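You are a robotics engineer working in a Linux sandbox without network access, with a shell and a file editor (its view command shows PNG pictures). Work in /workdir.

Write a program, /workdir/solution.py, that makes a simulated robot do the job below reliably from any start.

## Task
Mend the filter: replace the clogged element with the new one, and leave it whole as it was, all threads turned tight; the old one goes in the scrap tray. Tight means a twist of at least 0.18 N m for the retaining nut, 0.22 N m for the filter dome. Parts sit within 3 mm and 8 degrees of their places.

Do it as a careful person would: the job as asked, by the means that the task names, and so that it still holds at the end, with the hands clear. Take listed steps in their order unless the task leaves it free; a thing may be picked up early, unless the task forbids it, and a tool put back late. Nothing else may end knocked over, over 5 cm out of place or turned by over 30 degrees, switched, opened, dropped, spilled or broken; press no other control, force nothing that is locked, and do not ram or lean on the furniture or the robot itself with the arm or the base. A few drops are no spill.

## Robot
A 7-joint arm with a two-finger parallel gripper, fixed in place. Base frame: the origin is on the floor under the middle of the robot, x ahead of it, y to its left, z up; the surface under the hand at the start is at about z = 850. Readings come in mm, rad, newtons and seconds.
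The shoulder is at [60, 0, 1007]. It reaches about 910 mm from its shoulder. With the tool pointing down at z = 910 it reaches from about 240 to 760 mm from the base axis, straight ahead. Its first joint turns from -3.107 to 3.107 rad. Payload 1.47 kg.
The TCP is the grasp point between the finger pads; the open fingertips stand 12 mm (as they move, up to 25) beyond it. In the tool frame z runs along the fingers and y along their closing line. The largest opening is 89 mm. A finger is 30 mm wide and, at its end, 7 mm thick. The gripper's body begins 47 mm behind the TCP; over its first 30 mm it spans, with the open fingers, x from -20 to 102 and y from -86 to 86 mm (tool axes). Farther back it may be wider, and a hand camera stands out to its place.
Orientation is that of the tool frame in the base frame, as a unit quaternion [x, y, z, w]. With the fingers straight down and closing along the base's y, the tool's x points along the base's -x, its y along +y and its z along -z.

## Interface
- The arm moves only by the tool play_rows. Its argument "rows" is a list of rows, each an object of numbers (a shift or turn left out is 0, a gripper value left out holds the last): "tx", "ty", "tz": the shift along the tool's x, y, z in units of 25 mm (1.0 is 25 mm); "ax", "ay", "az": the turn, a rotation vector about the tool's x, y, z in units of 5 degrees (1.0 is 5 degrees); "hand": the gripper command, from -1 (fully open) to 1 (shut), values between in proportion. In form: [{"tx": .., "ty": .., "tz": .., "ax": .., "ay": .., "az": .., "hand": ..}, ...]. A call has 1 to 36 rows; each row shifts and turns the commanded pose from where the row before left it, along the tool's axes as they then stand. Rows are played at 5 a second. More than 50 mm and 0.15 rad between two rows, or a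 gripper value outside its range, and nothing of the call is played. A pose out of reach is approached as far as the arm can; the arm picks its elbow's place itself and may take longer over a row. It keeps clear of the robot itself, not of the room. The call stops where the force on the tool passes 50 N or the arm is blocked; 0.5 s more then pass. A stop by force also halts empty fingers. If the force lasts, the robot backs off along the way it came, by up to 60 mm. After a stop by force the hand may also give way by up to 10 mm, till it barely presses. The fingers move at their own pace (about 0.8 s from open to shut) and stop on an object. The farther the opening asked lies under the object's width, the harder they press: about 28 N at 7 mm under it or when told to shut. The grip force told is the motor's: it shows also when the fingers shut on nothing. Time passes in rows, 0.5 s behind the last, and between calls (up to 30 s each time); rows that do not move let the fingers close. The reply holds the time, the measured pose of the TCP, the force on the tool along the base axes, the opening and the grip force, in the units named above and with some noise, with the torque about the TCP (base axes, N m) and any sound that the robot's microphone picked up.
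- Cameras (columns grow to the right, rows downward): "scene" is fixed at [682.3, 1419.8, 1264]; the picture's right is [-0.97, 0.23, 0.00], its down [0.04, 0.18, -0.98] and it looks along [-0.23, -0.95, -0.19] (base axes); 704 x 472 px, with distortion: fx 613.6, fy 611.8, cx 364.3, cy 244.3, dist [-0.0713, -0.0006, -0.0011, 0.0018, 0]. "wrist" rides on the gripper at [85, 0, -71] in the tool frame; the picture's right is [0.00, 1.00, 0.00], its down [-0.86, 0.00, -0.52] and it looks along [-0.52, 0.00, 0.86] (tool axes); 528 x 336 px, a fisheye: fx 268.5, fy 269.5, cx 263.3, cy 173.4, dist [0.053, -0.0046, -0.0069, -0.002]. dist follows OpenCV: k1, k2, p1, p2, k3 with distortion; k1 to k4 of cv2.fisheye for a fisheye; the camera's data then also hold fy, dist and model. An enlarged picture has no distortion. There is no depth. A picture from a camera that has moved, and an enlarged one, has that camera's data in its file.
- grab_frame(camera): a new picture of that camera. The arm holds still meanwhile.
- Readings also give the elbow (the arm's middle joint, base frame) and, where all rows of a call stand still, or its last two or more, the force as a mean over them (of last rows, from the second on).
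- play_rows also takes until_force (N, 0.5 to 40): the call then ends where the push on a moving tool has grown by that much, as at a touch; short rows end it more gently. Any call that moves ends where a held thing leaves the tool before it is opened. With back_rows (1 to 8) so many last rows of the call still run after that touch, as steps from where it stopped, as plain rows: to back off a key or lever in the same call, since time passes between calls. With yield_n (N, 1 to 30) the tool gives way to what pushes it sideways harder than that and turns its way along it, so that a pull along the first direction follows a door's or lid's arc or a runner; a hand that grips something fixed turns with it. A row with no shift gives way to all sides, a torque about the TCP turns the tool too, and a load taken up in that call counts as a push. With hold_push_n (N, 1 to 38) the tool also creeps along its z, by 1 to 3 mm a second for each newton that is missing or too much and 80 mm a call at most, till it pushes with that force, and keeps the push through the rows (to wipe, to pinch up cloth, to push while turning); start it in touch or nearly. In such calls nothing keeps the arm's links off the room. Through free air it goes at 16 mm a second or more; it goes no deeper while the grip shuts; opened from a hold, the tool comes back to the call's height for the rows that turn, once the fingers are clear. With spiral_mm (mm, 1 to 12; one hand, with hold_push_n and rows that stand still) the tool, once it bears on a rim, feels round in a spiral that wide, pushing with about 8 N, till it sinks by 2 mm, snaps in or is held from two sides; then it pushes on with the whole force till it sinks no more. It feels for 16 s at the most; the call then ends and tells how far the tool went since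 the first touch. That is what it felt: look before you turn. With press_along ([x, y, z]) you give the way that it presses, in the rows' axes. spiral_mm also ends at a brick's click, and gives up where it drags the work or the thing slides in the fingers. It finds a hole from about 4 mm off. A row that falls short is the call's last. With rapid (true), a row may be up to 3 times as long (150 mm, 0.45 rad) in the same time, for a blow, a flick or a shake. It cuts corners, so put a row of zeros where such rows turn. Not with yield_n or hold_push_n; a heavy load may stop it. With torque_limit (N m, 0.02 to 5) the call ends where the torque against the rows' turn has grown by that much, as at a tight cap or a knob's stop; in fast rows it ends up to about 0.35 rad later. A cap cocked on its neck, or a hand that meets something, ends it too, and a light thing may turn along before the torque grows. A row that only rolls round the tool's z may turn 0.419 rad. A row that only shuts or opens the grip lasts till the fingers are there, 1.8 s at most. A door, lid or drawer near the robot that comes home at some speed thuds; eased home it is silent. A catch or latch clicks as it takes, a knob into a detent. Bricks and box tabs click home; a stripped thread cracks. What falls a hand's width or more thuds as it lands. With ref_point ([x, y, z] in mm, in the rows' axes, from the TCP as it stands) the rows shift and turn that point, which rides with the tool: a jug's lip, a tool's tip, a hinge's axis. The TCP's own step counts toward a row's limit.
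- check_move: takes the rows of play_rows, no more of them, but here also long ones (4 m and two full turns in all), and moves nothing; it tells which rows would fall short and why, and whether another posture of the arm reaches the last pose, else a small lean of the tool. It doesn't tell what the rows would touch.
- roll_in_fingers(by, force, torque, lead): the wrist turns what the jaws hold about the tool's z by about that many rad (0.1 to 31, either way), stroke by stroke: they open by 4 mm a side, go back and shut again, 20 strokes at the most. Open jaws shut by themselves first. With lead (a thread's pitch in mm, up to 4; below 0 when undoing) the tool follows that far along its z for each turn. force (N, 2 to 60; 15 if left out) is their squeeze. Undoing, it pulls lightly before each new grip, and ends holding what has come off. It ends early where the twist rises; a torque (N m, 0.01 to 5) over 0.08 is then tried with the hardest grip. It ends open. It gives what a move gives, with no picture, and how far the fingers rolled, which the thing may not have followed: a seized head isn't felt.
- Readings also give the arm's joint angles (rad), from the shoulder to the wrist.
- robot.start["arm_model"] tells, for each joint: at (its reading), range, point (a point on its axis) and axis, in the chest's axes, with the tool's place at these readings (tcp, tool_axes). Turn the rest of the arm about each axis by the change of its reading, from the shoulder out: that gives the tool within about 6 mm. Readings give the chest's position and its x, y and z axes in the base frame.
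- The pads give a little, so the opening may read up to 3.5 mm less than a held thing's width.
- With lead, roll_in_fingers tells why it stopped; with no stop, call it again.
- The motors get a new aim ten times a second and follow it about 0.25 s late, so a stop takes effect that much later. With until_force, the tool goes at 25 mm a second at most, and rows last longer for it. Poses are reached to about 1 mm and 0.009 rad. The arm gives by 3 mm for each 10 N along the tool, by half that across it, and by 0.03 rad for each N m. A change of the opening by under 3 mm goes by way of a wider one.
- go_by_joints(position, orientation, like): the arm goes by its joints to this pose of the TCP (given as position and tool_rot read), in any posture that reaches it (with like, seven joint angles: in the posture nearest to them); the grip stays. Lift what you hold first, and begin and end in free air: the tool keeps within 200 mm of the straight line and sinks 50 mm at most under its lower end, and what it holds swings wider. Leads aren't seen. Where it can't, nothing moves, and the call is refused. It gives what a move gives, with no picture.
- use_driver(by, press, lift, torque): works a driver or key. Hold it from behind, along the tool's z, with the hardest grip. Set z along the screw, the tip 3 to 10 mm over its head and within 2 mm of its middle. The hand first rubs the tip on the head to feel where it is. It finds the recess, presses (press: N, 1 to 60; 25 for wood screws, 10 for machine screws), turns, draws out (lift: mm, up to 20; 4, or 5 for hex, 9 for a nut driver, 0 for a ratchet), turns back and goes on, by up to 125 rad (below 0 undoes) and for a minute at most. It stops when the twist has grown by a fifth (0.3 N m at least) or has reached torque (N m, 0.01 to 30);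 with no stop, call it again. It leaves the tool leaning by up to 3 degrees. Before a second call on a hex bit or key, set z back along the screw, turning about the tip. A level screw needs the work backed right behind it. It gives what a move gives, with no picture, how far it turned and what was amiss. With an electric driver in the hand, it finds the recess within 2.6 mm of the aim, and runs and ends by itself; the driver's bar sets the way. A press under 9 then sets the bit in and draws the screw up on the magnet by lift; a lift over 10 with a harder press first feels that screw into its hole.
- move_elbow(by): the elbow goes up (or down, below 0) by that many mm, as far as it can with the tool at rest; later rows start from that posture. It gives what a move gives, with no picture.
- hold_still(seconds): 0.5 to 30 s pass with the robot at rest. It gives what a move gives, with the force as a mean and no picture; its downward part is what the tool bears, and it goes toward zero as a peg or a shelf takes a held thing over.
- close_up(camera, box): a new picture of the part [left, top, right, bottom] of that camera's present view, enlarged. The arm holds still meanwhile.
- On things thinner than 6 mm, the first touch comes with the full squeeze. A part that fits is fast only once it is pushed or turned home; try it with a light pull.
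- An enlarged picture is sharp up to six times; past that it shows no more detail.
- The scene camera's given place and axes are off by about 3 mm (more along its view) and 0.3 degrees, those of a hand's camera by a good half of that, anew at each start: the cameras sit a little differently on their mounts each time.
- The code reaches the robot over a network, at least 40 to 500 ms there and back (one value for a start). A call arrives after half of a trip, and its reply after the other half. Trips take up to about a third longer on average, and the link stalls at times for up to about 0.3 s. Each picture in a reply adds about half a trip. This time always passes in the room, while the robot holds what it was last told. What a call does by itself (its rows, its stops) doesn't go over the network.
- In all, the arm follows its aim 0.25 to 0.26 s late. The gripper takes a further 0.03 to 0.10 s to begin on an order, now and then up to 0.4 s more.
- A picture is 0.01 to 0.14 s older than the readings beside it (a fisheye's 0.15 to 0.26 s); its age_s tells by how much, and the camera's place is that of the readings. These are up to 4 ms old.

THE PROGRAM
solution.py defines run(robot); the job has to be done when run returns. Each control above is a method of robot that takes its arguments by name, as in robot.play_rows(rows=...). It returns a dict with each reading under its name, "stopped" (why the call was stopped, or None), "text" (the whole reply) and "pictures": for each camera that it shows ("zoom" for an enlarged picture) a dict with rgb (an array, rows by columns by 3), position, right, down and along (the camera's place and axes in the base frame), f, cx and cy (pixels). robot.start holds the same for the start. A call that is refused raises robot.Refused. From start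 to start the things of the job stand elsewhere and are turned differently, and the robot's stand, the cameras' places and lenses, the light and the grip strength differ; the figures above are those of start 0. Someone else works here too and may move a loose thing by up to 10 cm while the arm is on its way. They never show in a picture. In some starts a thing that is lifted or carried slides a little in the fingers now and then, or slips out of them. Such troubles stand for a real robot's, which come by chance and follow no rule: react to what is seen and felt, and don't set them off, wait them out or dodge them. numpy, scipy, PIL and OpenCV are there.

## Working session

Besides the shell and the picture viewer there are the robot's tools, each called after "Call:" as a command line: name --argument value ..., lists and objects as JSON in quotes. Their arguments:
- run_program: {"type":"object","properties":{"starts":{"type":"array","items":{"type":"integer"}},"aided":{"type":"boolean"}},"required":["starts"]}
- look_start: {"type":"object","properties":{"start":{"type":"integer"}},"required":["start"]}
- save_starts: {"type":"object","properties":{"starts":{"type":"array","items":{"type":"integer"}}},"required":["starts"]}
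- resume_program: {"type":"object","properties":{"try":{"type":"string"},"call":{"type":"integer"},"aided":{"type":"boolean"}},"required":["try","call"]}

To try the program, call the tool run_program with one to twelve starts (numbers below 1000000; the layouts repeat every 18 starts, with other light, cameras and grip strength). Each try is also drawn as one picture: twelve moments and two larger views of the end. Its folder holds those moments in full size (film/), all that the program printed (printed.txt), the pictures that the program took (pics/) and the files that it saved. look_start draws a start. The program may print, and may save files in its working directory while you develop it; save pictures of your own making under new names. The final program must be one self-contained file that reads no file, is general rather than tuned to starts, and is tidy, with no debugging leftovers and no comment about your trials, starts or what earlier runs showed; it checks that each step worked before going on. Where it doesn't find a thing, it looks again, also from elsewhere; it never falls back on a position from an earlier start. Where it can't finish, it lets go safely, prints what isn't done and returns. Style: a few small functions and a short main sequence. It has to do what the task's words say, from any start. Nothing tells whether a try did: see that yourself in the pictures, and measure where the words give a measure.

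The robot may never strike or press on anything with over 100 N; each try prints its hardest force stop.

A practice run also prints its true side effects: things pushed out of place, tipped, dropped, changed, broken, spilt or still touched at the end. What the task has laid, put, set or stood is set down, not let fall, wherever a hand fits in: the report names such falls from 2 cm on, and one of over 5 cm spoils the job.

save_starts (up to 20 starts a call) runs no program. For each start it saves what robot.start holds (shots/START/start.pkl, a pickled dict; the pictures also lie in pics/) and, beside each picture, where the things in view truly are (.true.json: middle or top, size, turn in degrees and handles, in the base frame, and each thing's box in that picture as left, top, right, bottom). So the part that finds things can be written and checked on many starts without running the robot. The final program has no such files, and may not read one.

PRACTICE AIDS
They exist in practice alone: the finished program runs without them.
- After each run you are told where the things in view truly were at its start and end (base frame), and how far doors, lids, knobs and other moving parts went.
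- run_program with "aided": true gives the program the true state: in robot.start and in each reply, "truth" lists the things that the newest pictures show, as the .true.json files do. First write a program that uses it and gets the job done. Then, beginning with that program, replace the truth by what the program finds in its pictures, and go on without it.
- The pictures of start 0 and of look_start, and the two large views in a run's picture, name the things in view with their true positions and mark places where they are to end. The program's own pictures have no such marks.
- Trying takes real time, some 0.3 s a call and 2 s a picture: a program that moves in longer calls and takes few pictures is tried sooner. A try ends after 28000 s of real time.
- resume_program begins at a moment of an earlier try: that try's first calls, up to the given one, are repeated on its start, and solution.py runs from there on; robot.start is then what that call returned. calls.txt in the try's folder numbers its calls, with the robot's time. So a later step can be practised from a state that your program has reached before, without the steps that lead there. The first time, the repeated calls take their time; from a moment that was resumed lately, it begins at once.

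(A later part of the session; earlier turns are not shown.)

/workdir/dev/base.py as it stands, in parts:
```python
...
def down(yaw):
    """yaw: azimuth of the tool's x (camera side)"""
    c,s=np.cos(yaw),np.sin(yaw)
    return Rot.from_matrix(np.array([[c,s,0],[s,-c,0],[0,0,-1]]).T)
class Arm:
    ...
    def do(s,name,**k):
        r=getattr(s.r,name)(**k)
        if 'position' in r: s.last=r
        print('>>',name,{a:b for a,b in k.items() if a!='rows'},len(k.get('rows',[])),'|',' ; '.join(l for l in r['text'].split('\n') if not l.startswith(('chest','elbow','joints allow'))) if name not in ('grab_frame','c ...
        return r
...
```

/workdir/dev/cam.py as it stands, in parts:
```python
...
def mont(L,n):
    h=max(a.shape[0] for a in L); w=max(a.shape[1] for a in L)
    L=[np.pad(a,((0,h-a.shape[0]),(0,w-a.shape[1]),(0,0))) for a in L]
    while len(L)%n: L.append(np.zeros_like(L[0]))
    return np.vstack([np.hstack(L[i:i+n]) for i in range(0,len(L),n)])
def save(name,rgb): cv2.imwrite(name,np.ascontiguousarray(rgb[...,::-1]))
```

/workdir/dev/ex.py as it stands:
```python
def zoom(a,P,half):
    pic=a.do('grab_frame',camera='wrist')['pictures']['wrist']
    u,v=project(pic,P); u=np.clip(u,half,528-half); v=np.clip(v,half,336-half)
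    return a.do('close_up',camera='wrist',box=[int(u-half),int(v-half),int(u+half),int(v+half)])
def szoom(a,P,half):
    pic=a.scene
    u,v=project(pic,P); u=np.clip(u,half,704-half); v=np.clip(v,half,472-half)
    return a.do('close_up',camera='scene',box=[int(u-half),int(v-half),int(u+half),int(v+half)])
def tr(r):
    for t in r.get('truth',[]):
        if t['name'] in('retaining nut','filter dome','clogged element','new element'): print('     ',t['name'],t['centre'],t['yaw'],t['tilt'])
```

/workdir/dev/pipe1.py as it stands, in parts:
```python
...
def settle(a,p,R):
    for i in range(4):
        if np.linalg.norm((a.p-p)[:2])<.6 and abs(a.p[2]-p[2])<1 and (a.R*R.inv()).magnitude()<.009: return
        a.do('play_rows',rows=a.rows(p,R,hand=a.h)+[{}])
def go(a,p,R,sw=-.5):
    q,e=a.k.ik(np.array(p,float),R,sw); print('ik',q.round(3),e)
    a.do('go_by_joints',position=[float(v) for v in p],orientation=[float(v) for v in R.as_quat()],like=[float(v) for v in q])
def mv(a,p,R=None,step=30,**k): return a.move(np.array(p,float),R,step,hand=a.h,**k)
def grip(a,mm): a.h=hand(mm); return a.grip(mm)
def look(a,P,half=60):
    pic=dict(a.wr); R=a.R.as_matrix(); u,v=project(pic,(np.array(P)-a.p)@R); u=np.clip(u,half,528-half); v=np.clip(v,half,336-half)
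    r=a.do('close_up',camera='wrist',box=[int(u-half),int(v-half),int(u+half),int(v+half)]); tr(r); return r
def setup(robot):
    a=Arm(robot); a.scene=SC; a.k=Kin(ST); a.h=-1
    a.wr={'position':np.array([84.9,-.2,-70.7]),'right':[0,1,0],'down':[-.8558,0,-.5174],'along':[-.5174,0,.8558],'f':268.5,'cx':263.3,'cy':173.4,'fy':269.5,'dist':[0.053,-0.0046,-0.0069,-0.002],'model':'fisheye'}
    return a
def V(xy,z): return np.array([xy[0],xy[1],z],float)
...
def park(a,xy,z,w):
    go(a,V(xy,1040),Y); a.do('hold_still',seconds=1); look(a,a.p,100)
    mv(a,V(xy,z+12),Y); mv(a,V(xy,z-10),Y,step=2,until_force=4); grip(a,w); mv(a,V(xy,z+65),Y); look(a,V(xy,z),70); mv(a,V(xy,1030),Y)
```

```bash
cd /workdir/dev; python3 - <<'E'
s=open('base.py').read()
i=s.index("        print('>>'"); j=s.index('\n',i)
s=s[:i]+"        if name not in ('grab_frame','close_up'): print('>>',name[:5],{a:b for a,b in k.items() if a not in('rows','position','orientation','like')},len(k.get('rows',[])),brief(r))"+s[j:]
s+='''
def brief(r):
    R=Rot.from_quat(r['tool_rot']).as_matrix()
    x=[l for l in r['text'].split('\\n') if not l.startswith(('chest','elbow','joints allow','t:','position','tool_rot','force','mean force','wrist_t','opening','gripper_f','joint ang','stops so'))]
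    return f"t{r['t']} {r['position']} yaw {np.degrees(np.arctan2(R[1,0],R[0,0])):.0f} tilt {np.round(R[:2,2]*1000).astype(int)} F{r.get('mean force',r['force'])} T{r['wrist_torque']} o{r['opening']} g{r['gripper_force']} j3 {r['joint angles'][2]} j7 {r['joint angles'][6]} {'; '.join(x)}"
'''
open('base.py','w').write(s)
E
cat > pipe2.py <<'E'
def roll(ang,step=.4):
    n=int(np.ceil(abs(ang)/step)); return [{'az':float(np.degrees(ang/n)/5)}]*n
def stroke_off(a,w,lead,z,Y0,first=False):
    settle(a,V(F,z),Y0)
    grip(a,0)
    if first:
        for i in range(10): a.do('play_rows',rows=roll(-.03)+[{},{}])
        a.do('play_rows',rows=[{'tz':-1/25}]+roll(-np.pi+.3)+[{},{}],torque_limit=1.2)
    else:
        a.do('play_rows',rows=[{'tz':-1/25}]+roll(-np.pi)+[{},{}],torque_limit=1.2)
    r=a.do('play_rows',rows=[{'tz':-2/25},{},{},{}])
    if abs(r['mean force'][2])<1.5: return True
    a.do('play_rows',rows=[{'tz':2/25}]); grip(a,w+10)
    a.do('play_rows',rows=roll(np.pi))
def unscrew2(a,w,lead,z):
    Y0=down(np.radians(-45))
    for i in range(16):
        if stroke_off(a,w,lead,z+lead*i/2,Y0,i==0): break
        if i%2: tr(szoom(a,V(F,940),50))
    tr(szoom(a,V(F,940),50))
Y0=down(np.radians(-45))
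E
cat base.py cam.py ex.py scene2.txt kin.py pipe1.py pipe2.py > ../solution.py; cat >> ../solution.py <<'E'
def run(robot):
    a=setup(robot)
    grip(a,70)
    go(a,V(F,1010),Y0); settle(a,V(F,1010),Y0)
    mv(a,V(F,940),Y0,15)
    unscrew2(a,54,2,940)
    look(a,a.p,100)
    r=mv(a,V(F,1040),step=10,until_force=10)
    if r['stopped']: return
    park(a,D,906,75)
    grip(a,44)
    go(a,V(F,1000),Y0); look(a,V(F,940))
    mv(a,V(F,961),Y0,15); settle(a,V(F,961),Y0)
    look(a,V(F,940),80)
    unscrew2(a,30,1,961)
    look(a,a.p,80)
    r=mv(a,V(F,1020),step=10,until_force=10); look(a,V(F,940))
E
```

```text
(no output)
```

Call:
run_program --starts '[2]' --aided true

```text
start 2: the program ran to its end; ended at 285 s after 192 calls; force stops 0; side effects: vac nut is still touched; picture: runs/009_start2/film.png
truly, at the start (base frame, mm): new element middle [629.0, 427.0, 870.0], turned 125.0 degrees; retaining nut middle [566.0, 325.0, 943.0], turned -135.0 degrees; filter dome middle [566.0, 325.0, 922.0], turned -135.0 degrees; clogged element middle [566.0, 325.0, 916.0], turned -135.0 degrees; vac scrap top [484.0, 216.0, 854.0], turned -135.0 degrees; scrap tray middle [484.0, 216.0, 864.0], turned -135.0 degrees
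truly, at the end (base frame, mm): new element middle [629.0, 427.0, 870.0], turned 125.0 degrees; retaining nut middle [566.0, 325.0, 1002.0], turned 44.0 degrees; filter dome middle [450.0, 429.0, 888.0], turned -172.0 degrees; clogged element middle [566.0, 325.0, 916.0], turned -135.0 degrees; vac scrap top [484.0, 216.0, 854.0], turned -135.0 degrees; scrap tray middle [484.0, 216.0, 864.0], turned -135.0 degrees; leaflet middle [723.0, 155.0, 983.0], turned -119.0 degrees
6 g0.0 j3 0.862 j7 1.618 
>> play_ {} 2 t264.7 [565.6, 325.4, 966.6] yaw -45 tilt [ 2 -1] F[-0.4, 0.5, 0.9] T[-0.02, 0.01, 0.02] o39.6 g0.1 j3 0.86 j7 1.625 
>> play_ {} 1 t266.0 [565.5, 325.4, 966.7] yaw -45 tilt [ 2 -1] F[-0.27, -0.19, 0.24] T[-0.05, 0.02, 0.02] o30.5 g28.3 j3 0.859 j7 1.625 
>> play_ {'torque_limit': 1.2} 11 t268.8 [565.5, 325.4, 967.1] yaw 135 tilt [-2  1] F[-0.45, 0.0, -2.27] T[0.02, -0.02, 0.01] o30.5 g27.8 j3 1.356 j7 -1.312 
>> play_ {} 4 t270.3 [565.5, 325.4, 967.1] yaw 135 tilt [-3 -1] F[-0.3, 0.84, -6.82] T[-0.01, 0.01, 0.03] o30.5 g27.9 j3 1.356 j7 -1.312 
>> play_ {} 1 t271.1 [565.5, 325.4, 967.1] yaw 135 tilt [-3 -1] F[-1.1, -1.2, -4.3] T[0.03, 0.08, 0.02] o30.5 g28.0 j3 1.356 j7 -1.312 
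>> play_ {} 1 t272.2 [565.6, 326.1, 968.2] yaw 135 tilt [-3 -1] F[-0.08, -0.31, -0.92] T[0.0, -0.02, -0.01] o39.9 g0.0 j3 1.354 j7 -1.312 
>> play_ {} 8 t274.6 [566.2, 325.8, 967.9] yaw -45 tilt [-2  1] F[0.6, 0.3, 0.7] T[0.0, 0.01, 0.05] o39.9 g0.1 j3 0.86 j7 1.632 
      new element [629.0, 427.0, 870.0] 125.0 0
      retaining nut [566.0, 325.0, 949.0] -135.0 0
      filter dome [450.0, 429.0, 888.0] -172.0 0
      clogged element [566.0, 325.0, 916.0] -135.0 0
>> play_ {} 2 t275.8 [565.4, 324.9, 967.5] yaw -45 tilt [-2  1] F[-0.4, -0.5, 0.4] T[0.0, -0.02, -0.02] o39.9 g0.0 j3 0.866 j7 1.62 
>> play_ {} 1 t277.1 [565.8, 325.3, 967.6] yaw -45 tilt [1 2] F[1.26, 1.12, -0.08] T[0.02, -0.06, 0.01] o30.2 g28.0 j3 0.866 j7 1.62 
>> play_ {'torque_limit': 1.2} 11 t279.9 [565.0, 324.9, 968.2] yaw 135 tilt [9 5] F[1.53, 1.42, -0.21] T[0.04, -0.01, -0.02] o30.2 g28.2 j3 1.367 j7 -1.312 
>> play_ {} 4 t281.4 [565.2, 325.0, 969.7] yaw 135 tilt [6 4] F[0.2, 0.34, 0.01] T[-0.02, -0.02, 0.0] o30.2 g27.7 j3 1.365 j7 -1.314 
      new element [629.0, 427.0, 870.0] 125.0 0
      retaining nut [565.0, 325.0, 951.0] 44.0 0
      filter dome [450.0, 429.0, 888.0] -172.0 0
      clogged element [566.0, 325.0, 916.0] -135.0 0
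      new element [629.0, 427.0, 870.0] 125.0 0
      retaining nut [565.0, 325.0, 951.0] 44.0 0
      filter dome [450.0, 429.0, 888.0] -172.0 0
      clogged element [566.0, 325.0, 916.0] -135.0 0
>> play_ {'until_force': 10} 6 t284.7 [566.0, 324.8, 1020.8] yaw 135 tilt [6 4] F[0.1, 0.9, 0.0] T[0.0, 0.01, 0.01] o30.2 g27.8 j3 1.365 j7 -1.36 
      new element [629.0, 427.0, 870.0] 125.0 0
      retaining nut [566.0, 325.0, 1002.0] 44.0 0
      filter dome [450.0, 429.0, 888.0] -172.0 0
      clogged element [566.0, 325.0, 916.0] -135.0 0
```

```bash
cd /workdir; grep -E '^>>|dome|nut' runs/009_start2/printed.txt | cut -c1-230 | head -90
```

```text
>> play_ {} 1 t1.3 [341.8, 410.0, 1136.4] yaw 180 tilt [0 0] F[-0.1, 0.24, -0.17] T[0.02, -0.03, -0.01] o70.0 g0.0 j3 0.002 j7 -2.173 
>> go_by {} 0 t6.4 [565.5, 325.5, 1009.9] yaw -45 tilt [-3 -3] F[0.2, 0.2, 0.0] T[-0.04, 0.01, 0.0] o70.0 g0.1 j3 0.892 j7 1.618 
>> play_ {} 5 t8.0 [566.9, 324.1, 940.0] yaw -45 tilt [2 6] F[0.6, 0.0, 0.6] T[-0.01, 0.01, 0.03] o70.0 g0.0 j3 0.855 j7 1.639 
>> play_ {} 2 t9.1 [565.4, 325.6, 939.9] yaw -45 tilt [ 3 -3] F[0.0, 1.3, 0.3] T[0.01, -0.03, 0.02] o70.0 g0.0 j3 0.853 j7 1.637 
>> play_ {} 1 t10.9 [565.6, 325.8, 940.1] yaw -45 tilt [ 3 -3] F[0.29, 0.02, 0.0] T[0.01, 0.02, 0.0] o52.6 g27.8 j3 0.853 j7 1.637 
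>> play_ {} 3 t12.2 [565.6, 325.8, 940.1] yaw -44 tilt [ 3 -3] F[-0.47, 0.53, 0.06] T[-0.02, 0.01, -0.38] o52.6 g28.4 j3 0.855 j7 1.623 
>> play_ {} 3 t13.4 [565.6, 325.8, 940.1] yaw -42 tilt [ 3 -3] F[0.1, 0.21, 0.03] T[-0.01, -0.03, -0.38] o52.6 g28.0 j3 0.86 j7 1.593 
>> play_ {} 3 t14.7 [565.6, 325.8, 940.1] yaw -40 tilt [ 3 -3] F[-0.76, -2.48, 0.34] T[0.04, -0.04, -0.41] o52.6 g27.7 j3 0.864 j7 1.564 
>> play_ {} 3 t16.0 [565.6, 325.8, 940.1] yaw -39 tilt [ 3 -3] F[-0.92, -2.31, 0.37] T[-0.01, 0.01, -0.43] o52.6 g27.5 j3 0.901 j7 1.552 
>> play_ {} 3 t17.3 [565.5, 325.7, 940.1] yaw -37 tilt [ 3 -3] F[2.57, 0.08, -0.15] T[-0.04, 0.02, -0.38] o52.6 g27.9 j3 0.906 j7 1.518 
>> play_ {} 3 t18.6 [565.5, 325.7, 940.1] yaw -35 tilt [ 5 -4] F[2.6, 0.12, 0.17] T[-0.02, -0.2, -0.3] o52.6 g27.5 j3 0.909 j7 1.494 
>> play_ {} 3 t19.9 [565.5, 325.7, 940.2] yaw -33 tilt [ 5 -4] F[2.57, -1.24, 0.03] T[-0.02, 0.0, -0.29] o52.6 g27.7 j3 0.913 j7 1.466 
>> play_ {} 3 t21.1 [565.5, 325.7, 940.2] yaw -31 tilt [ 5 -4] F[3.32, 0.02, 0.13] T[0.02, 0.01, -0.29] o52.6 g28.0 j3 0.918 j7 1.431 
>> play_ {} 3 t22.4 [565.5, 325.7, 940.2] yaw -30 tilt [ 5 -3] F[2.83, -0.17, -0.04] T[0.03, -0.19, -0.26] o52.6 g27.9 j3 0.922 j7 1.403 
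>> play_ {} 3 t23.6 [565.5, 325.7, 940.2] yaw -28 tilt [ 3 -3] F[1.85, -2.15, -0.04] T[0.09, -0.2, -0.23] o52.6 g27.7 j3 0.927 j7 1.37 
>> play_ {'torque_limit': 1.2} 11 t26.5 [565.8, 325.1, 941.1] yaw 135 tilt [ 3 -3] F[3.75, -1.45, -0.08] T[0.0, 0.05, -0.05] o52.6 g28.1 j3 1.358 j7 -1.295 
>> play_ {} 4 t27.9 [565.8, 325.2, 941.1] yaw 135 tilt [ 3 -3] F[4.26, -0.43, -3.21] T[0.03, -0.05, -0.07] o52.6 g27.6 j3 1.356 j7 -1.295 
>> play_ {} 1 t28.8 [565.8, 325.2, 941.1] yaw 135 tilt [ 3 -3] F[2.8, -1.0, -1.6] T[0.0, 0.04, -0.01] o52.6 g27.8 j3 1.356 j7 -1.295 
>> play_ {} 1 t30.3 [565.7, 325.2, 941.1] yaw 135 tilt [ 1 -3] F[0.68, -0.23, -0.2] T[-0.05, -0.01, -0.03] o63.8 g0.1 j3 1.356 j7 -1.299 
>> play_ {} 8 t32.5 [565.0, 325.6, 941.4] yaw -45 tilt [ 0 -4] F[0.2, 0.4, 0.3] T[0.0, -0.01, -0.02] o63.8 g0.0 j3 0.864 j7 1.649 
>> play_ {} 2 t33.8 [565.5, 325.2, 941.5] yaw -45 tilt [2 4] F[-0.2, 0.6, 0.7] T[0.0, -0.03, 0.01] o63.8 g0.2 j3 0.871 j7 1.639 
>> play_ {} 1 t35.3 [565.6, 325.1, 940.8] yaw -45 tilt [2 4] F[-0.03, 0.06, -0.12] T[0.01, 0.02, -0.04] o52.7 g28.0 j3 0.869 j7 1.635 
>> play_ {'torque_limit': 1.2} 11 t38.2 [565.7, 325.7, 941.7] yaw 136 tilt [-3 -3] F[-1.19, -1.96, 0.03] T[-0.24, 0.0, 0.01] o52.7 g27.7 j3 1.356 j7 -1.304 
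>> play_ {} 4 t39.6 [565.7, 325.6, 941.8] yaw 136 tilt [-2  1] F[0.4, 0.86, -4.45] T[-0.18, -0.03, 0.03] o52.7 g27.7 j3 1.356 j7 -1.304 
>> play_ {} 1 t40.5 [565.7, 325.6, 941.8] yaw 136 tilt [-2  1] F[1.4, 0.9, 0.0] T[-0.24, 0.06, 0.04] o52.7 g27.7 j3 1.356 j7 -1.304 
>> play_ {} 1 t41.6 [564.4, 325.2, 942.2] yaw 136 tilt [-2  1] F[0.78, 0.46, -0.69] T[-0.01, -0.01, -0.03] o63.8 g0.1 j3 1.358 j7 -1.302 
>> play_ {} 8 t43.8 [564.8, 326.0, 941.2] yaw -45 tilt [-6  2] F[0.5, 0.7, 0.3] T[-0.02, 0.0, 0.0] o63.8 g0.1 j3 0.876 j7 1.642 
      retaining nut [566.0, 325.0, 943.0] -135.0 0
      filter dome [566.0, 325.0, 924.0] -135.0 0
>> play_ {} 2 t45.2 [565.9, 325.7, 942.1] yaw -45 tilt [5 2] F[0.3, 0.2, -0.1] T[-0.03, 0.02, 0.0] o63.8 g0.0 j3 0.876 j7 1.646 
>> play_ {} 1 t47.0 [565.6, 325.4, 942.2] yaw -45 tilt [3 1] F[-0.35, 0.06, 0.09] T[0.03, 0.03, 0.0] o52.7 g27.9 j3 0.874 j7 1.646 
>> play_ {'torque_limit': 1.2} 11 t49.8 [565.3, 325.5, 943.5] yaw 135 tilt [0 0] F[-2.16, 3.4, -0.16] T[-0.09, 0.27, -0.02] o52.7 g27.3 j3 1.36 j7 -1.299 
>> play_ {} 4 t51.3 [565.3, 325.5, 943.5] yaw 135 tilt [0 0] F[-2.55, 2.41, -2.62] T[-0.02, 0.19, 0.0] o52.7 g27.4 j3 1.358 j7 -1.299 
>> play_ {} 1 t52.1 [565.3, 325.5, 943.5] yaw 135 tilt [-1 -2] F[-3.4, 1.5, 1.0] T[-0.09, 0.25, 0.0] o52.7 g27.6 j3 1.358 j7 -1.299 
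>> play_ {} 1 t53.2 [566.7, 325.3, 943.6] yaw 135 tilt [10 -2] F[-0.74, 0.1, -0.02] T[-0.02, 0.02, -0.01] o64.0 g0.2 j3 1.356 j7 -1.297 
>> play_ {} 8 t55.5 [566.3, 323.5, 943.3] yaw -45 tilt [ 7 -3] F[0.3, -0.1, 1.0] T[0.03, 0.02, 0.01] o64.0 g0.0 j3 0.857 j7 1.639 
>> play_ {} 2 t56.5 [565.6, 325.9, 943.3] yaw -45 tilt [-1 -2] F[0.0, -0.1, 0.4] T[-0.01, 0.01, 0.01] o64.0 g0.1 j3 0.857 j7 1.635 
>> play_ {} 2 t57.6 [565.5, 325.5, 943.5] yaw -45 tilt [0 4] F[-0.8, 0.8, 0.3] T[-0.03, 0.01, 0.03] o64.0 g0.0 j3 0.857 j7 1.637 
>> play_ {} 1 t59.3 [565.7, 325.3, 943.6] yaw -45 tilt [-3  3] F[-0.1, 0.13, 0.17] T[-0.03, -0.01, 0.02] o53.0 g27.3 j3 0.857 j7 1.637 
>> play_ {'torque_limit': 1.2} 11 t62.2 [565.9, 325.4, 944.4] yaw 135 tilt [0 0] F[-0.68, -1.79, 0.24] T[0.02, 0.02, 0.03] o53.0 g27.4 j3 1.36 j7 -1.293 
>> play_ {} 4 t63.6 [565.9, 325.4, 944.4] yaw 135 tilt [0 0] F[-1.17, -2.38, -1.64] T[-0.01, 0.01, 0.03] o53.0 g27.2 j3 1.36 j7 -1.295 
>> play_ {} 1 t64.5 [565.9, 325.4, 944.4] yaw 135 tilt [0 0] F[-1.6, -2.8, 0.7] T[-0.05, 0.03, 0.03] o53.0 g27.4 j3 1.36 j7 -1.295 
>> play_ {} 1 t65.6 [565.7, 326.3, 943.6] yaw 135 tilt [-1  9] F[-0.39, -1.01, 0.38] T[0.0, -0.02, -0.01] o64.0 g0.0 j3 1.361 j7 -1.293 
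>> play_ {} 8 t67.8 [566.0, 324.3, 943.9] yaw -45 tilt [0 0] F[0.3, -0.7, 0.4] T[0.03, 0.01, 0.0] o64.0 g0.1 j3 0.881 j7 1.649 
      retaining nut [566.0, 325.0, 943.0] -135.0 0
      filter dome [566.0, 325.0, 926.0] -134.0 0
>> play_ {} 2 t69.1 [565.4, 326.2, 943.9] yaw -45 tilt [0 0] F[0.5, -1.4, 0.1] T[0.0, 0.0, 0.03] o64.0 g0.2 j3 0.883 j7 1.648 
>> play_ {} 2 t70.2 [565.6, 325.4, 943.8] yaw -45 tilt [-2  1] F[-0.4, -0.1, -0.5] T[0.01, -0.02, -0.03] o64.0 g0.0 j3 0.883 j7 1.646 
>> play_ {} 1 t72.2 [565.7, 325.6, 944.0] yaw -45 tilt [1 2] F[0.16, 0.32, 0.34] T[0.02, 0.01, 0.0] o52.8 g27.4 j3 0.881 j7 1.649 
>> play_ {'torque_limit': 1.2} 11 t75.0 [565.7, 325.3, 944.9] yaw 135 tilt [-2  1] F[-0.36, 0.69, -0.28] T[0.0, 0.03, 0.04] o52.8 g27.1 j3 1.361 j7 -1.288 
>> play_ {} 4 t76.6 [565.8, 325.3, 944.9] yaw 135 tilt [-2  1] F[-0.41, -2.16, -3.78] T[0.05, -0.03, 0.05] o52.8 g27.7 j3 1.36 j7 -1.286 
>> play_ {} 1 t77.5 [565.7, 325.3, 944.9] yaw 135 tilt [-2  1] F[0.4, -0.6, -1.0] T[-0.01, 0.01, 0.01] o52.8 g26.9 j3 1.36 j7 -1.286 
>> play_ {} 1 t78.5 [565.8, 325.3, 945.1] yaw 135 tilt [-3  3] F[0.03, 0.05, -0.57] T[-0.01, -0.02, 0.03] o64.1 g0.2 j3 1.361 j7 -1.293 
>> play_ {} 8 t80.8 [566.0, 325.0, 945.9] yaw -45 tilt [1 2] F[0.3, -0.5, 0.2] T[0.0, 0.0, -0.01] o64.1 g0.0 j3 0.864 j7 1.644 
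>> play_ {} 1 t82.5 [565.6, 325.2, 946.2] yaw -45 tilt [-3  3] F[-1.05, -1.44, 0.51] T[0.0, 0.0, 0.05] o52.6 g27.5 j3 0.864 j7 1.642 
>> play_ {'torque_limit': 1.2} 11 t85.5 [565.4, 325.6, 947.1] yaw 135 tilt [ 2 -1] F[1.34, -1.23, 1.83] T[-0.04, -0.06, -0.01] o52.6 g27.3 j3 1.368 j7 -1.286 
>> play_ {} 4 t87.0 [565.5, 325.6, 947.1] yaw 135 tilt [0 0] F[1.01, -0.69, 0.39] T[-0.05, -0.06, -0.02] o52.6 g27.8 j3 1.368 j7 -1.288 
      retaining nut [566.0, 325.0, 943.0] -135.0 0
      filter dome [565.0, 326.0, 928.0] -134.0 0
      retaining nut [566.0, 325.0, 943.0] -135.0 0
      filter dome [565.0, 326.0, 928.0] -134.0 0
>> play_ {'until_force': 10} 10 t91.8 [564.7, 325.6, 1041.4] yaw 135 tilt [0 0] F[-0.7, 0.4, -1.5] T[-0.02, 0.02, 0.01] o52.6 g27.4 j3 1.372 j7 -1.368 
>> go_by {} 0 t93.5 [449.7, 429.8, 1040.4] yaw 100 tilt [ 0 -3] F[0.0, -0.6, -0.3] T[0.04, 0.01, -0.03] o52.6 g0.0 j3 0.935 j7 -0.668 
>> hold_ {'seconds': 1} 0 t95.1 [449.8, 430.3, 1040.3] yaw 100 tilt [ 0 -3] F[-0.12, 0.2, -0.06] T[-0.02, 0.01, 0.0] o0.0 g22.4 j3 0.935 j7 -0.668 
      retaining nut [566.0, 325.0, 943.0] -135.0 0
      filter dome [450.0, 429.0, 888.0] -172.0 0
>> play_ {} 5 t96.2 [449.4, 430.8, 1040.4] yaw 100 tilt [ 0 -3] F[-0.3, 0.6, -0.5] T[-0.04, -0.01, 0.02] o0.0 g22.5 j3 0.932 j7 -0.668 stopped in row 1: the held thing left the tool; the commanded pose is now the measured one
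>> play_ {'until_force': 4} 36 t104.1 [450.1, 429.8, 968.4] yaw 100 tilt [ 2 -1] F[-0.3, 0.0, -0.7] T[0.0, 0.01, -0.01] o0.0 g22.7 j3 0.908 j7 -0.646 
>> play_ {'until_force': 4} 36 t107.1 [450.5, 429.6, 950.4] yaw 100 tilt [ 2 -1] F[0.0, -0.6, 0.6] T[-0.01, -0.03, 0.01] o0.0 g21.6 j3 0.895 j7 -0.637 stopped in row 12: the force on the tool changed by as much as was asked; the c
>> play_ {'until_force': 4} 1 t107.9 [450.3, 429.7, 950.3] yaw 100 tilt [3 0] F[0.9, -0.3, 2.3] T[0.0, -0.02, 0.04] o0.0 g22.2 j3 0.897 j7 -0.635 
>> play_ {} 1 t109.4 [449.7, 430.1, 947.8] yaw 100 tilt [-4  1] F[0.47, 0.27, 1.53] T[0.02, 0.0, -0.01] o74.8 g0.0 j3 0.895 j7 -0.635 
>> play_ {} 1 t110.3 [449.7, 430.5, 970.7] yaw 100 tilt [6 0] F[0.4, 0.7, 0.6] T[0.0, 0.02, -0.03] o74.8 g0.0 j3 0.902 j7 -0.646 
      retaining nut [566.0, 325.0, 943.0] -135.0 0
      filter dome [450.0, 429.0, 888.0] -172.0 0
>> play_ {} 2 t111.6 [448.8, 429.5, 1031.0] yaw 100 tilt [ 2 -1] F[-0.4, -0.2, -0.1] T[0.0, -0.02, -0.04] o74.8 g0.0 j3 0.908 j7 -0.674 
>> play_ {} 1 t112.9 [449.0, 430.8, 1031.7] yaw 100 tilt [-6  0] F[0.17, -0.01, 0.16] T[-0.02, 0.02, 0.0] o43.6 g0.1 j3 0.906 j7 -0.674 
>> go_by {} 0 t116.3 [566.0, 325.8, 1000.5] yaw -45 tilt [ 2 -1] F[0.6, 0.3, -0.1] T[-0.01, 0.0, -0.01] o43.6 g0.1 j3 0.888 j7 1.618 
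      retaining nut [566.0, 325.0, 943.0] -135.0 0
      filter dome [450.0, 429.0, 888.0] -172.0 0
>> play_ {} 3 t117.8 [563.9, 323.9, 959.2] yaw -45 tilt [ 2 -1] F[-0.6, -0.1, -0.2] T[0.0, 0.03, 0.0] o43.6 g0.0 j3 0.871 j7 1.632 
>> play_ {} 2 t118.9 [565.7, 324.6, 961.0] yaw -45 tilt [ 2 -1] F[0.4, 0.4, 0.4] T[0.01, -0.01, -0.01] o43.6 g0.2 j3 0.867 j7 1.63 
>> play_ {} 2 t120.0 [565.4, 326.2, 961.5] yaw -45 tilt [-9 -1] F[0.2, -0.1, 0.0] T[-0.01, 0.01, 0.02] o43.6 g0.2 j3 0.866 j7 1.628 
>> play_ {} 2 t121.0 [566.4, 325.2, 961.7] yaw -45 tilt [ 2 -1] F[0.0, -0.7, 0.4] T[0.04, 0.0, 0.03] o43.6 g0.0 j3 0.864 j7 1.637 
>> play_ {} 2 t122.1 [565.7, 325.5, 960.9] yaw -45 tilt [-1  7] F[0.1, 0.5, 0.4] T[-0.01, 0.03, 0.01] o43.6 g0.1 j3 0.869 j7 1.627 
      retaining nut [566.0, 325.0, 943.0] -135.0 0
      filter dome [450.0, 429.0, 888.0] -172.0 0
>> play_ {} 1 t123.7 [565.7, 325.2, 960.8] yaw -45 tilt [-1  7] F[-0.48, -0.35, 0.42] T[0.12, -0.26, 0.04] o30.4 g27.9 j3 0.869 j7 1.627 
>> play_ {} 3 t124.9 [565.7, 325.2, 960.8] yaw -43 tilt [0 6] F[-0.34, -0.07, 0.35] T[-0.05, 0.09, -0.17] o30.4 g27.8 j3 0.873 j7 1.604 
>> play_ {} 3 t126.2 [565.7, 325.2, 960.8] yaw -42 tilt [-2  7] F[-0.94, -2.56, 0.54] T[0.15, -0.22, -0.11] o30.4 g27.9 j3 0.876 j7 1.574 
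>> play_ {} 3 t127.5 [565.7, 325.3, 960.8] yaw -40 tilt [-2  5] F[-1.07, -3.46, 0.88] T[0.07, -0.15, -0.12] o30.4 g28.0 j3 0.88 j7 1.545 
```

```bash
cd /workdir; grep -E '^>>' runs/009_start2/printed.txt | cut -c1-150 | sed -n '82,96p'; grep -c . runs/009_start2/calls.txt; tail -4 runs/009_start2/calls.txt; cd dev; python3 -c "
from cam import *
import glob
fs=[f for f in sorted(glob.glob('../runs/009_start2/pics/*zoom*.png')) if cv2.imread(f).shape[0]==528]
print(fs)
L=[cv2.imread(f)[...,::-1] for f in fs]
save('o.png',mont(L,4))"
```

```text
>> play_ {'torque_limit': 1.2} 11 t139.2 [565.9, 325.2, 961.2] yaw 135 tilt [-3  3] F[-4.9, -3.5, -0.56] T[-0.15, 0.03, -0.02] o30.4 g28.1 j3 1.363 j7
>> play_ {} 4 t140.7 [565.9, 325.1, 961.2] yaw 135 tilt [-3  3] F[-0.94, 0.54, -6.83] T[-0.1, 0.03, 0.0] o30.4 g27.6 j3 1.365 j7 -1.309 
>> play_ {} 1 t141.5 [565.9, 325.1, 961.2] yaw 135 tilt [-5  4] F[-3.3, -2.3, -4.7] T[-0.03, 0.08, 0.0] o30.4 g27.8 j3 1.363 j7 -1.309 
>> play_ {} 1 t143.0 [566.0, 325.0, 961.5] yaw 135 tilt [-3  3] F[-0.42, 0.03, -0.6] T[-0.03, 0.01, 0.01] o40.0 g0.0 j3 1.363 j7 -1.309 
>> play_ {} 8 t145.3 [566.1, 326.0, 961.4] yaw -45 tilt [0 6] F[0.3, 0.6, -0.5] T[-0.04, 0.0, -0.03] o40.0 g0.1 j3 0.85 j7 1.623 
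>> play_ {} 2 t146.3 [566.0, 325.0, 961.6] yaw -45 tilt [ 5 -4] F[0.3, -0.5, -0.2] T[0.0, 0.03, 0.0] o40.0 g0.0 j3 0.848 j7 1.623 
>> play_ {} 1 t147.6 [565.5, 325.4, 961.5] yaw -45 tilt [ 4 -2] F[1.43, 1.18, -0.14] T[0.03, -0.06, 0.01] o30.7 g27.9 j3 0.85 j7 1.623 
>> play_ {'torque_limit': 1.2} 11 t150.4 [565.6, 325.3, 962.0] yaw 135 tilt [ 2 -1] F[-0.01, 2.89, -1.95] T[0.05, -0.01, 0.01] o30.7 g28.3 j3 1.365 j7
>> play_ {} 4 t151.9 [565.7, 325.4, 962.0] yaw 135 tilt [-1 -2] F[-0.23, 1.66, -5.41] T[-0.02, 0.03, 0.0] o30.7 g28.5 j3 1.363 j7 -1.311 
>> play_ {} 1 t152.8 [565.7, 325.4, 962.1] yaw 135 tilt [ 2 -1] F[0.1, 0.2, -4.6] T[-0.02, 0.09, 0.0] o30.7 g27.8 j3 1.363 j7 -1.309 
>> play_ {} 1 t154.2 [565.9, 325.3, 962.5] yaw 135 tilt [ 2 -1] F[-0.22, -0.12, -0.55] T[0.0, -0.01, -0.02] o39.5 g0.0 j3 1.361 j7 -1.309 
>> play_ {} 8 t156.5 [565.6, 324.7, 963.5] yaw -45 tilt [-1 -2] F[-0.4, 0.5, -0.1] T[0.03, 0.05, -0.02] o39.5 g0.0 j3 0.874 j7 1.632 
>> play_ {} 2 t157.8 [565.4, 325.0, 961.9] yaw -45 tilt [-3 -1] F[-1.2, -1.0, 0.2] T[-0.04, 0.01, 0.0] o39.5 g0.1 j3 0.876 j7 1.628 
>> play_ {} 1 t158.9 [565.3, 325.5, 961.8] yaw -45 tilt [5 2] F[0.06, 0.66, 0.04] T[0.05, -0.14, 0.05] o30.4 g28.7 j3 0.878 j7 1.628 
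>> play_ {'torque_limit': 1.2} 11 t161.7 [565.7, 325.2, 962.4] yaw 135 tilt [4 0] F[-0.5, 0.4, 0.49] T[0.03, -0.04, 0.01] o30.4 g27.7 j3 1.363 j7 -1.3
192
189 281.6 s close_up
190 281.8 s close_up
191 284.7 s play_rows
192 284.8 s close_up
['../runs/009_start2/pics/072_zoom.png', '../runs/009_start2/pics/077_zoom.png', '../runs/009_start2/pics/086_zoom.png', '../runs/009_start2/pics/091_zoom.png', '../runs/009_start2/pics/097_zoom.png', '../runs/009_start2/pics/224_zoom.png', '../runs/009_start2/pics/226_zoom.png']
```

View /workdir/dev/o.png

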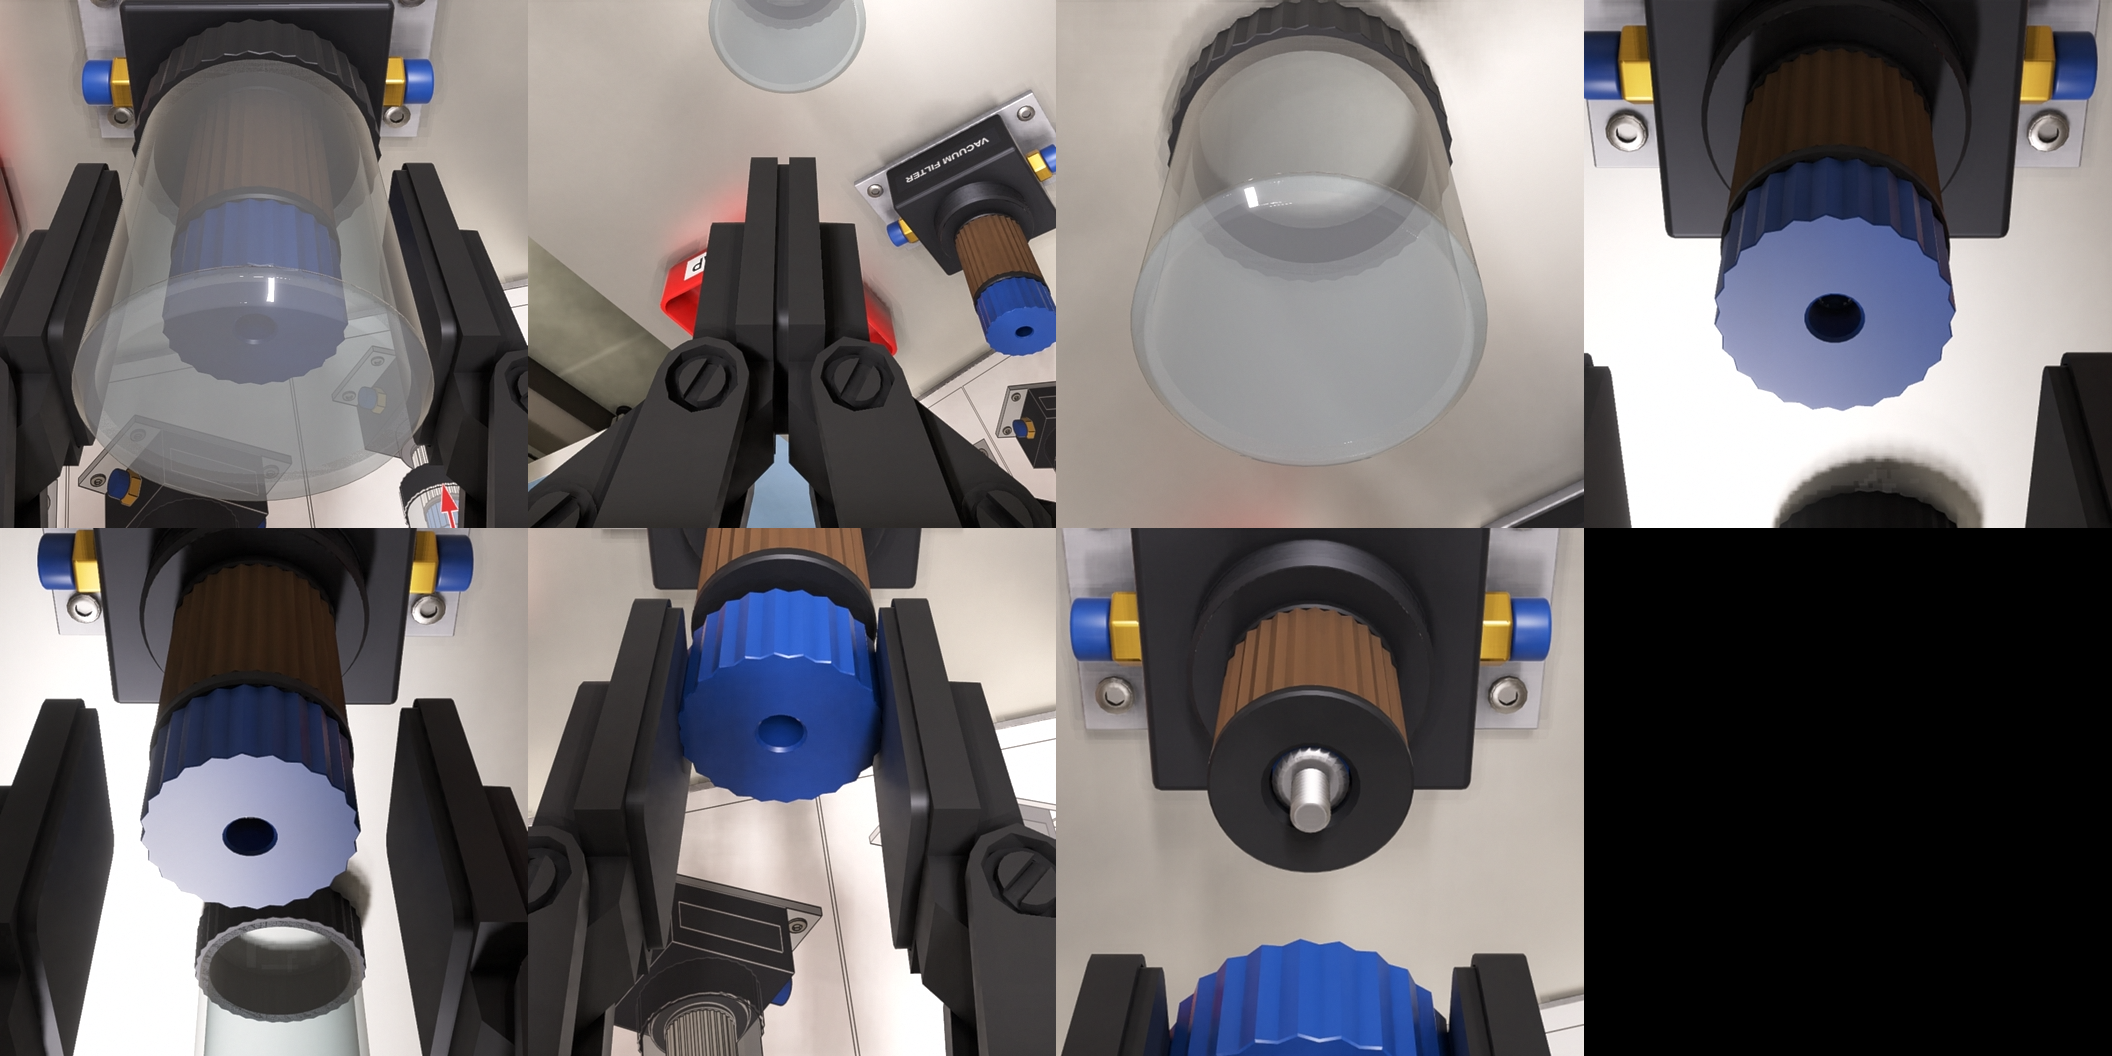

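```bash
cd /workdir/dev; cat > pipe3.py <<'E'
def truth_of(a,name):
    r=robot_.close_up(camera='scene',box=[0,0,704,472])
    return [t for t in r['truth'] if t['name']==name][0]
def mv(a,p,R=None,step=30,**k):
    rows=a.rows(np.array(p,float),R if R is not None else a.R,step,hand=a.h)
    for i in range(0,len(rows),8 if k else 36):
        r=a.do('play_rows',rows=rows[i:i+(8 if k else 36)],**k)
        if r['stopped']: break
    return r
def park(a,xy,z,w):
    go(a,V(xy,1010),Y)
    mv(a,V(xy,z+12),Y); mv(a,V(xy,z-10),Y,step=2,until_force=4); grip(a,w); mv(a,V(xy,z+65),Y); look(a,V(xy,z),70); mv(a,V(xy,1010),Y)
def pick(a,xy,z,w,up=1010):
    go(a,V(xy,up),Y); grip(a,w); mv(a,V(xy,z),Y); settle(a,V(xy,z),Y); grip(a,0); mv(a,V(xy,up),Y)
E
cat base.py cam.py ex.py scene2.txt kin.py pipe1.py pipe2.py pipe3.py > ../solution.py; cat >> ../solution.py <<'E'
def run(robot):
    global robot_; robot_=robot
    a=setup(robot); a.h=1.; a.do('hold_still',seconds=.5)
    park(a,(520,450),875,44)
    go(a,V(F,990),Y); look(a,V(F,930))
    mv(a,V(F,930),Y,15); settle(a,V(F,930),Y)
    grip(a,0); look(a,a.p,90)
    mv(a,V(F,1010),step=10); tr(szoom(a,V(F,930),40))
    park(a,TR,888,44)
    go(a,V(F,990),Y); look(a,V(F,930),60); look(a,V(F,945),44)
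    szoom(a,V(F,920),40)
    e=truth_of(a,'new element')['centre']
    go(a,V(e,950),Y); look(a,V(e,890),60)
    pick(a,e,884,46,950); look(a,a.p,90)
    mv(a,V(np.add(e[:2],[-30,-20]),1000),Y)
    go(a,V(F,1000),Y); settle(a,V(F,990),Y)
    szoom(a,V(F,940),40)
    mv(a,V(F,920),step=3,until_force=5); tr(szoom(a,V(F,920),40))
    grip(a,44); mv(a,V(F,1000),Y); look(a,V(F,930),60)
    e=truth_of(a,'retaining nut')['centre']
    pick(a,e,875,44)
    go(a,V(F,1000),Y0); settle(a,V(F,980),Y0); look(a,a.p,90)
    szoom(a,V(F,940),40)
E
```

```text
(no output)
```

Call:
resume_program --try "009_start2" --call 191 --aided true

```text
start 2: the program crashed; ended at 318 s after 32 calls; force stops 0; side effects: none; picture: runs/010_start2/film.png
truly, at the start (base frame, mm): new element middle [629.0, 427.0, 870.0], turned 125.0 degrees; retaining nut middle [566.0, 325.0, 943.0], turned -135.0 degrees; filter dome middle [566.0, 325.0, 922.0], turned -135.0 degrees; clogged element middle [566.0, 325.0, 916.0], turned -135.0 degrees; vac scrap top [484.0, 216.0, 854.0], turned -135.0 degrees; scrap tray middle [484.0, 216.0, 864.0], turned -135.0 degrees
truly, at the end (base frame, mm): new element middle [629.0, 427.0, 870.0], turned 125.0 degrees; retaining nut middle [518.0, 453.0, 857.0], turned 11.0 degrees; filter dome middle [446.0, 430.0, 888.0], turned -171.0 degrees; clogged element middle [486.0, 217.0, 874.0], turned -135.0 degrees; vac scrap top [484.0, 216.0, 854.0], turned -135.0 degrees; scrap tray middle [484.0, 216.0, 864.0], turned -135.0 degrees; leaflet middle [723.0, 155.0, 983.0], turned -119.0 degrees
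 100 tilt [-2  1] F[-0.4, 0.4, -0.5] T[0.03, -0.03, -0.01] o31.5 g28.2 j3 1.379 j7 -0.853 stopped in row 8: the force on the tool changed by as much as was asked; the commanded pose now lies on the row's line, as far along as the tool got
>> play_ {} 1 t311.6 [486.0, 216.3, 888.7] yaw 100 tilt [-2  1] F[-0.08, 0.06, -0.15] T[-0.01, 0.02, 0.0] o43.6 g0.1 j3 1.379 j7 -0.853 
>> play_ {} 3 t312.9 [483.4, 216.0, 952.9] yaw 100 tilt [3 3] F[0.2, 0.5, -0.3] T[0.0, 0.03, 0.02] o43.6 g0.2 j3 1.567 j7 -0.918 
      new element [629.0, 427.0, 870.0] 125.0 0
      retaining nut [518.0, 453.0, 857.0] 11.0 0
      filter dome [446.0, 430.0, 888.0] -171.0 0
      clogged element [486.0, 217.0, 874.0] -135.0 0
>> play_ {} 2 t314.2 [486.0, 216.1, 1008.7] yaw 100 tilt [0 3] F[-0.2, -0.1, 0.6] T[-0.01, -0.01, 0.02] o43.6 g0.0 j3 1.658 j7 -0.958 
ik [-0.041  0.603  0.886  1.359 -0.463  1.392 -0.909] 1.1368683772161603e-13
>> go_by {} 0 t316.2 [566.0, 325.0, 989.8] yaw 100 tilt [1 2] F[-0.3, -1.0, -0.9] T[0.0, 0.02, -0.02] o43.6 g0.1 j3 0.864 j7 -0.92 
      new element [629.0, 427.0, 870.0] 125.0 0
      retaining nut [518.0, 453.0, 857.0] 11.0 0
      filter dome [446.0, 430.0, 888.0] -171.0 0
      clogged element [486.0, 217.0, 874.0] -135.0 0
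      new element [629.0, 427.0, 870.0] 125.0 0
      retaining nut [518.0, 453.0, 857.0] 11.0 0
      filter dome [446.0, 430.0, 888.0] -171.0 0
      clogged element [486.0, 217.0, 874.0] -135.0 0
ik [ 6.440e-01  1.103e+00  1.000e-03  4.000e-01 -1.000e-03  1.603e+00
 -1.101e+00] 5.5853771574079705
Traceback (most recent call last):
  File "solution.py", line 199, in run
    go(a,V(e,950),Y); look(a,V(e,890),60)
    ~~^^^^^^^^^^^^^^
  File "solution.py", line 130, in go
    a.do('go_by_joints',position=[float(v) for v in p],orientation=[float(v) for v in R.as_quat()],like=[float(v) for v in q])
    ~~~~^^^^^^^^^^^^^^^^^^^^^^^^^^^^^^^^^^^^^^^^^^^^^^^^^^^^^^^^^^^^^^^^^^^^^^^^^^^^^^^^^^^^^^^^^^^^^^^^^^^^^^^^^^^^^^^^^^^^^^
  File "solution.py", line 10, in do
    r=getattr(s.r,name)(**k)
Refused: it found no way there; nothing moved
```

```bash
cd /workdir; grep -E '^>>' runs/010_start2/printed.txt | cut -c1-190 | head -90; tail -3 runs/010_start2/calls.txt; cd dev; python3 -c "
from cam import *
import glob
fs=[f for f in sorted(glob.glob('../runs/010_start2/pics/*zoom*.png')) if cv2.imread(f).shape[1]!=704]
print(len(fs))
L=[cv2.resize(cv2.imread(f)[...,::-1],(400,400),interpolation=cv2.INTER_AREA) for f in fs[-15:]]
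save('o.png',mont(L,5))"
```

```text
>> hold_ {'seconds': 0.5} 0 t284.8 [565.9, 325.0, 1020.3] yaw 135 tilt [ 6 -2] F[0.14, -0.09, -0.12] T[-0.02, 0.0, -0.02] o30.4 g28.4 j3 1.346 j7 -1.368 
>> go_by {} 0 t286.6 [520.5, 450.0, 1010.5] yaw 100 tilt [ 2 -1] F[0.2, 0.0, -0.8] T[-0.04, 0.06, 0.01] o30.4 g27.8 j3 0.67 j7 -0.78 
>> play_ {} 5 t288.3 [519.3, 450.0, 893.2] yaw 100 tilt [-6  2] F[0.0, -0.8, 8.7] T[-0.11, 0.41, 0.07] o30.4 g27.6 j3 0.646 j7 -0.737 
>> play_ {'until_force': 4} 8 t289.6 [519.2, 450.2, 893.2] yaw 100 tilt [-3  3] F[0.6, 0.9, 1.1] T[-0.04, 0.08, -0.02] o30.4 g27.8 j3 0.646 j7 -0.735 stopped in row 3: the force on the tool 
>> play_ {} 1 t290.7 [519.2, 450.1, 893.2] yaw 100 tilt [-6  2] F[-0.05, -0.3, 0.7] T[0.0, 0.02, 0.02] o43.6 g0.2 j3 0.646 j7 -0.737 
>> play_ {} 2 t291.7 [520.1, 449.7, 938.5] yaw 100 tilt [4 5] F[0.7, -0.1, -0.2] T[-0.01, -0.02, 0.02] o43.6 g0.1 j3 0.654 j7 -0.754 
>> play_ {} 3 t293.2 [520.4, 450.0, 1008.7] yaw 100 tilt [ 5 -4] F[0.1, 0.2, -0.5] T[0.02, 0.01, -0.01] o43.6 g0.0 j3 0.642 j7 -0.785 
>> go_by {} 0 t294.6 [565.6, 325.3, 989.6] yaw 100 tilt [-3  0] F[-0.3, -1.4, 0.2] T[0.04, -0.03, -0.01] o43.6 g0.1 j3 0.852 j7 -0.925 
>> play_ {} 4 t296.3 [566.9, 324.3, 929.5] yaw 100 tilt [ 4 -1] F[-0.2, 0.3, 0.2] T[-0.01, 0.02, 0.0] o43.6 g0.1 j3 0.82 j7 -0.897 
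>> play_ {} 2 t297.3 [564.5, 325.2, 930.6] yaw 100 tilt [-3 -3] F[-1.3, 0.0, -0.3] T[-0.03, -0.01, -0.01] o43.6 g0.0 j3 0.82 j7 -0.89 
>> play_ {} 2 t298.4 [566.1, 326.5, 929.9] yaw 100 tilt [4 7] F[0.3, 0.0, -0.6] T[-0.02, -0.02, -0.02] o43.6 g0.0 j3 0.824 j7 -0.899 
>> play_ {} 2 t299.5 [565.9, 324.2, 929.6] yaw 100 tilt [-5 -3] F[0.0, -0.2, 0.5] T[-0.02, 0.01, -0.01] o43.6 g0.0 j3 0.82 j7 -0.901 
>> play_ {} 2 t300.5 [564.7, 325.1, 930.9] yaw 100 tilt [ 4 -1] F[0.2, -0.4, 0.0] T[-0.02, -0.03, -0.02] o43.6 g0.0 j3 0.82 j7 -0.887 
>> play_ {} 1 t302.1 [565.1, 325.1, 930.9] yaw 100 tilt [ 4 -1] F[1.26, 0.31, -0.19] T[0.01, -0.03, 0.03] o31.5 g28.1 j3 0.82 j7 -0.887 
>> play_ {} 8 t304.6 [563.9, 325.4, 1010.1] yaw 100 tilt [ 4 -1] F[0.6, -0.2, -0.3] T[0.03, -0.02, -0.02] o31.5 g27.9 j3 0.833 j7 -0.927 
>> go_by {} 0 t306.8 [484.1, 215.9, 1009.7] yaw 100 tilt [-1 -2] F[0.1, -0.1, 0.8] T[0.02, 0.03, -0.04] o31.5 g27.8 j3 1.669 j7 -0.937 
>> play_ {} 4 t308.2 [481.1, 216.0, 900.4] yaw 100 tilt [-1 -2] F[-0.7, -0.5, -0.5] T[0.01, 0.0, -0.04] o31.5 g28.1 j3 1.431 j7 -0.867 
>> play_ {'until_force': 4} 8 t310.6 [486.0, 216.3, 888.7] yaw 100 tilt [-2  1] F[-0.4, 0.4, -0.5] T[0.03, -0.03, -0.01] o31.5 g28.2 j3 1.379 j7 -0.853 stopped in row 8: the force on the too
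>> play_ {} 1 t311.6 [486.0, 216.3, 888.7] yaw 100 tilt [-2  1] F[-0.08, 0.06, -0.15] T[-0.01, 0.02, 0.0] o43.6 g0.1 j3 1.379 j7 -0.853 
>> play_ {} 3 t312.9 [483.4, 216.0, 952.9] yaw 100 tilt [3 3] F[0.2, 0.5, -0.3] T[0.0, 0.03, 0.02] o43.6 g0.2 j3 1.567 j7 -0.918 
>> play_ {} 2 t314.2 [486.0, 216.1, 1008.7] yaw 100 tilt [0 3] F[-0.2, -0.1, 0.6] T[-0.01, -0.01, 0.02] o43.6 g0.0 j3 1.658 j7 -0.958 
>> go_by {} 0 t316.2 [566.0, 325.0, 989.8] yaw 100 tilt [1 2] F[-0.3, -1.0, -0.9] T[0.0, 0.02, -0.02] o43.6 g0.1 j3 0.864 j7 -0.92 
220 316.6 s close_up
221 316.8 s close_up
222 317.3 s close_up
6
```

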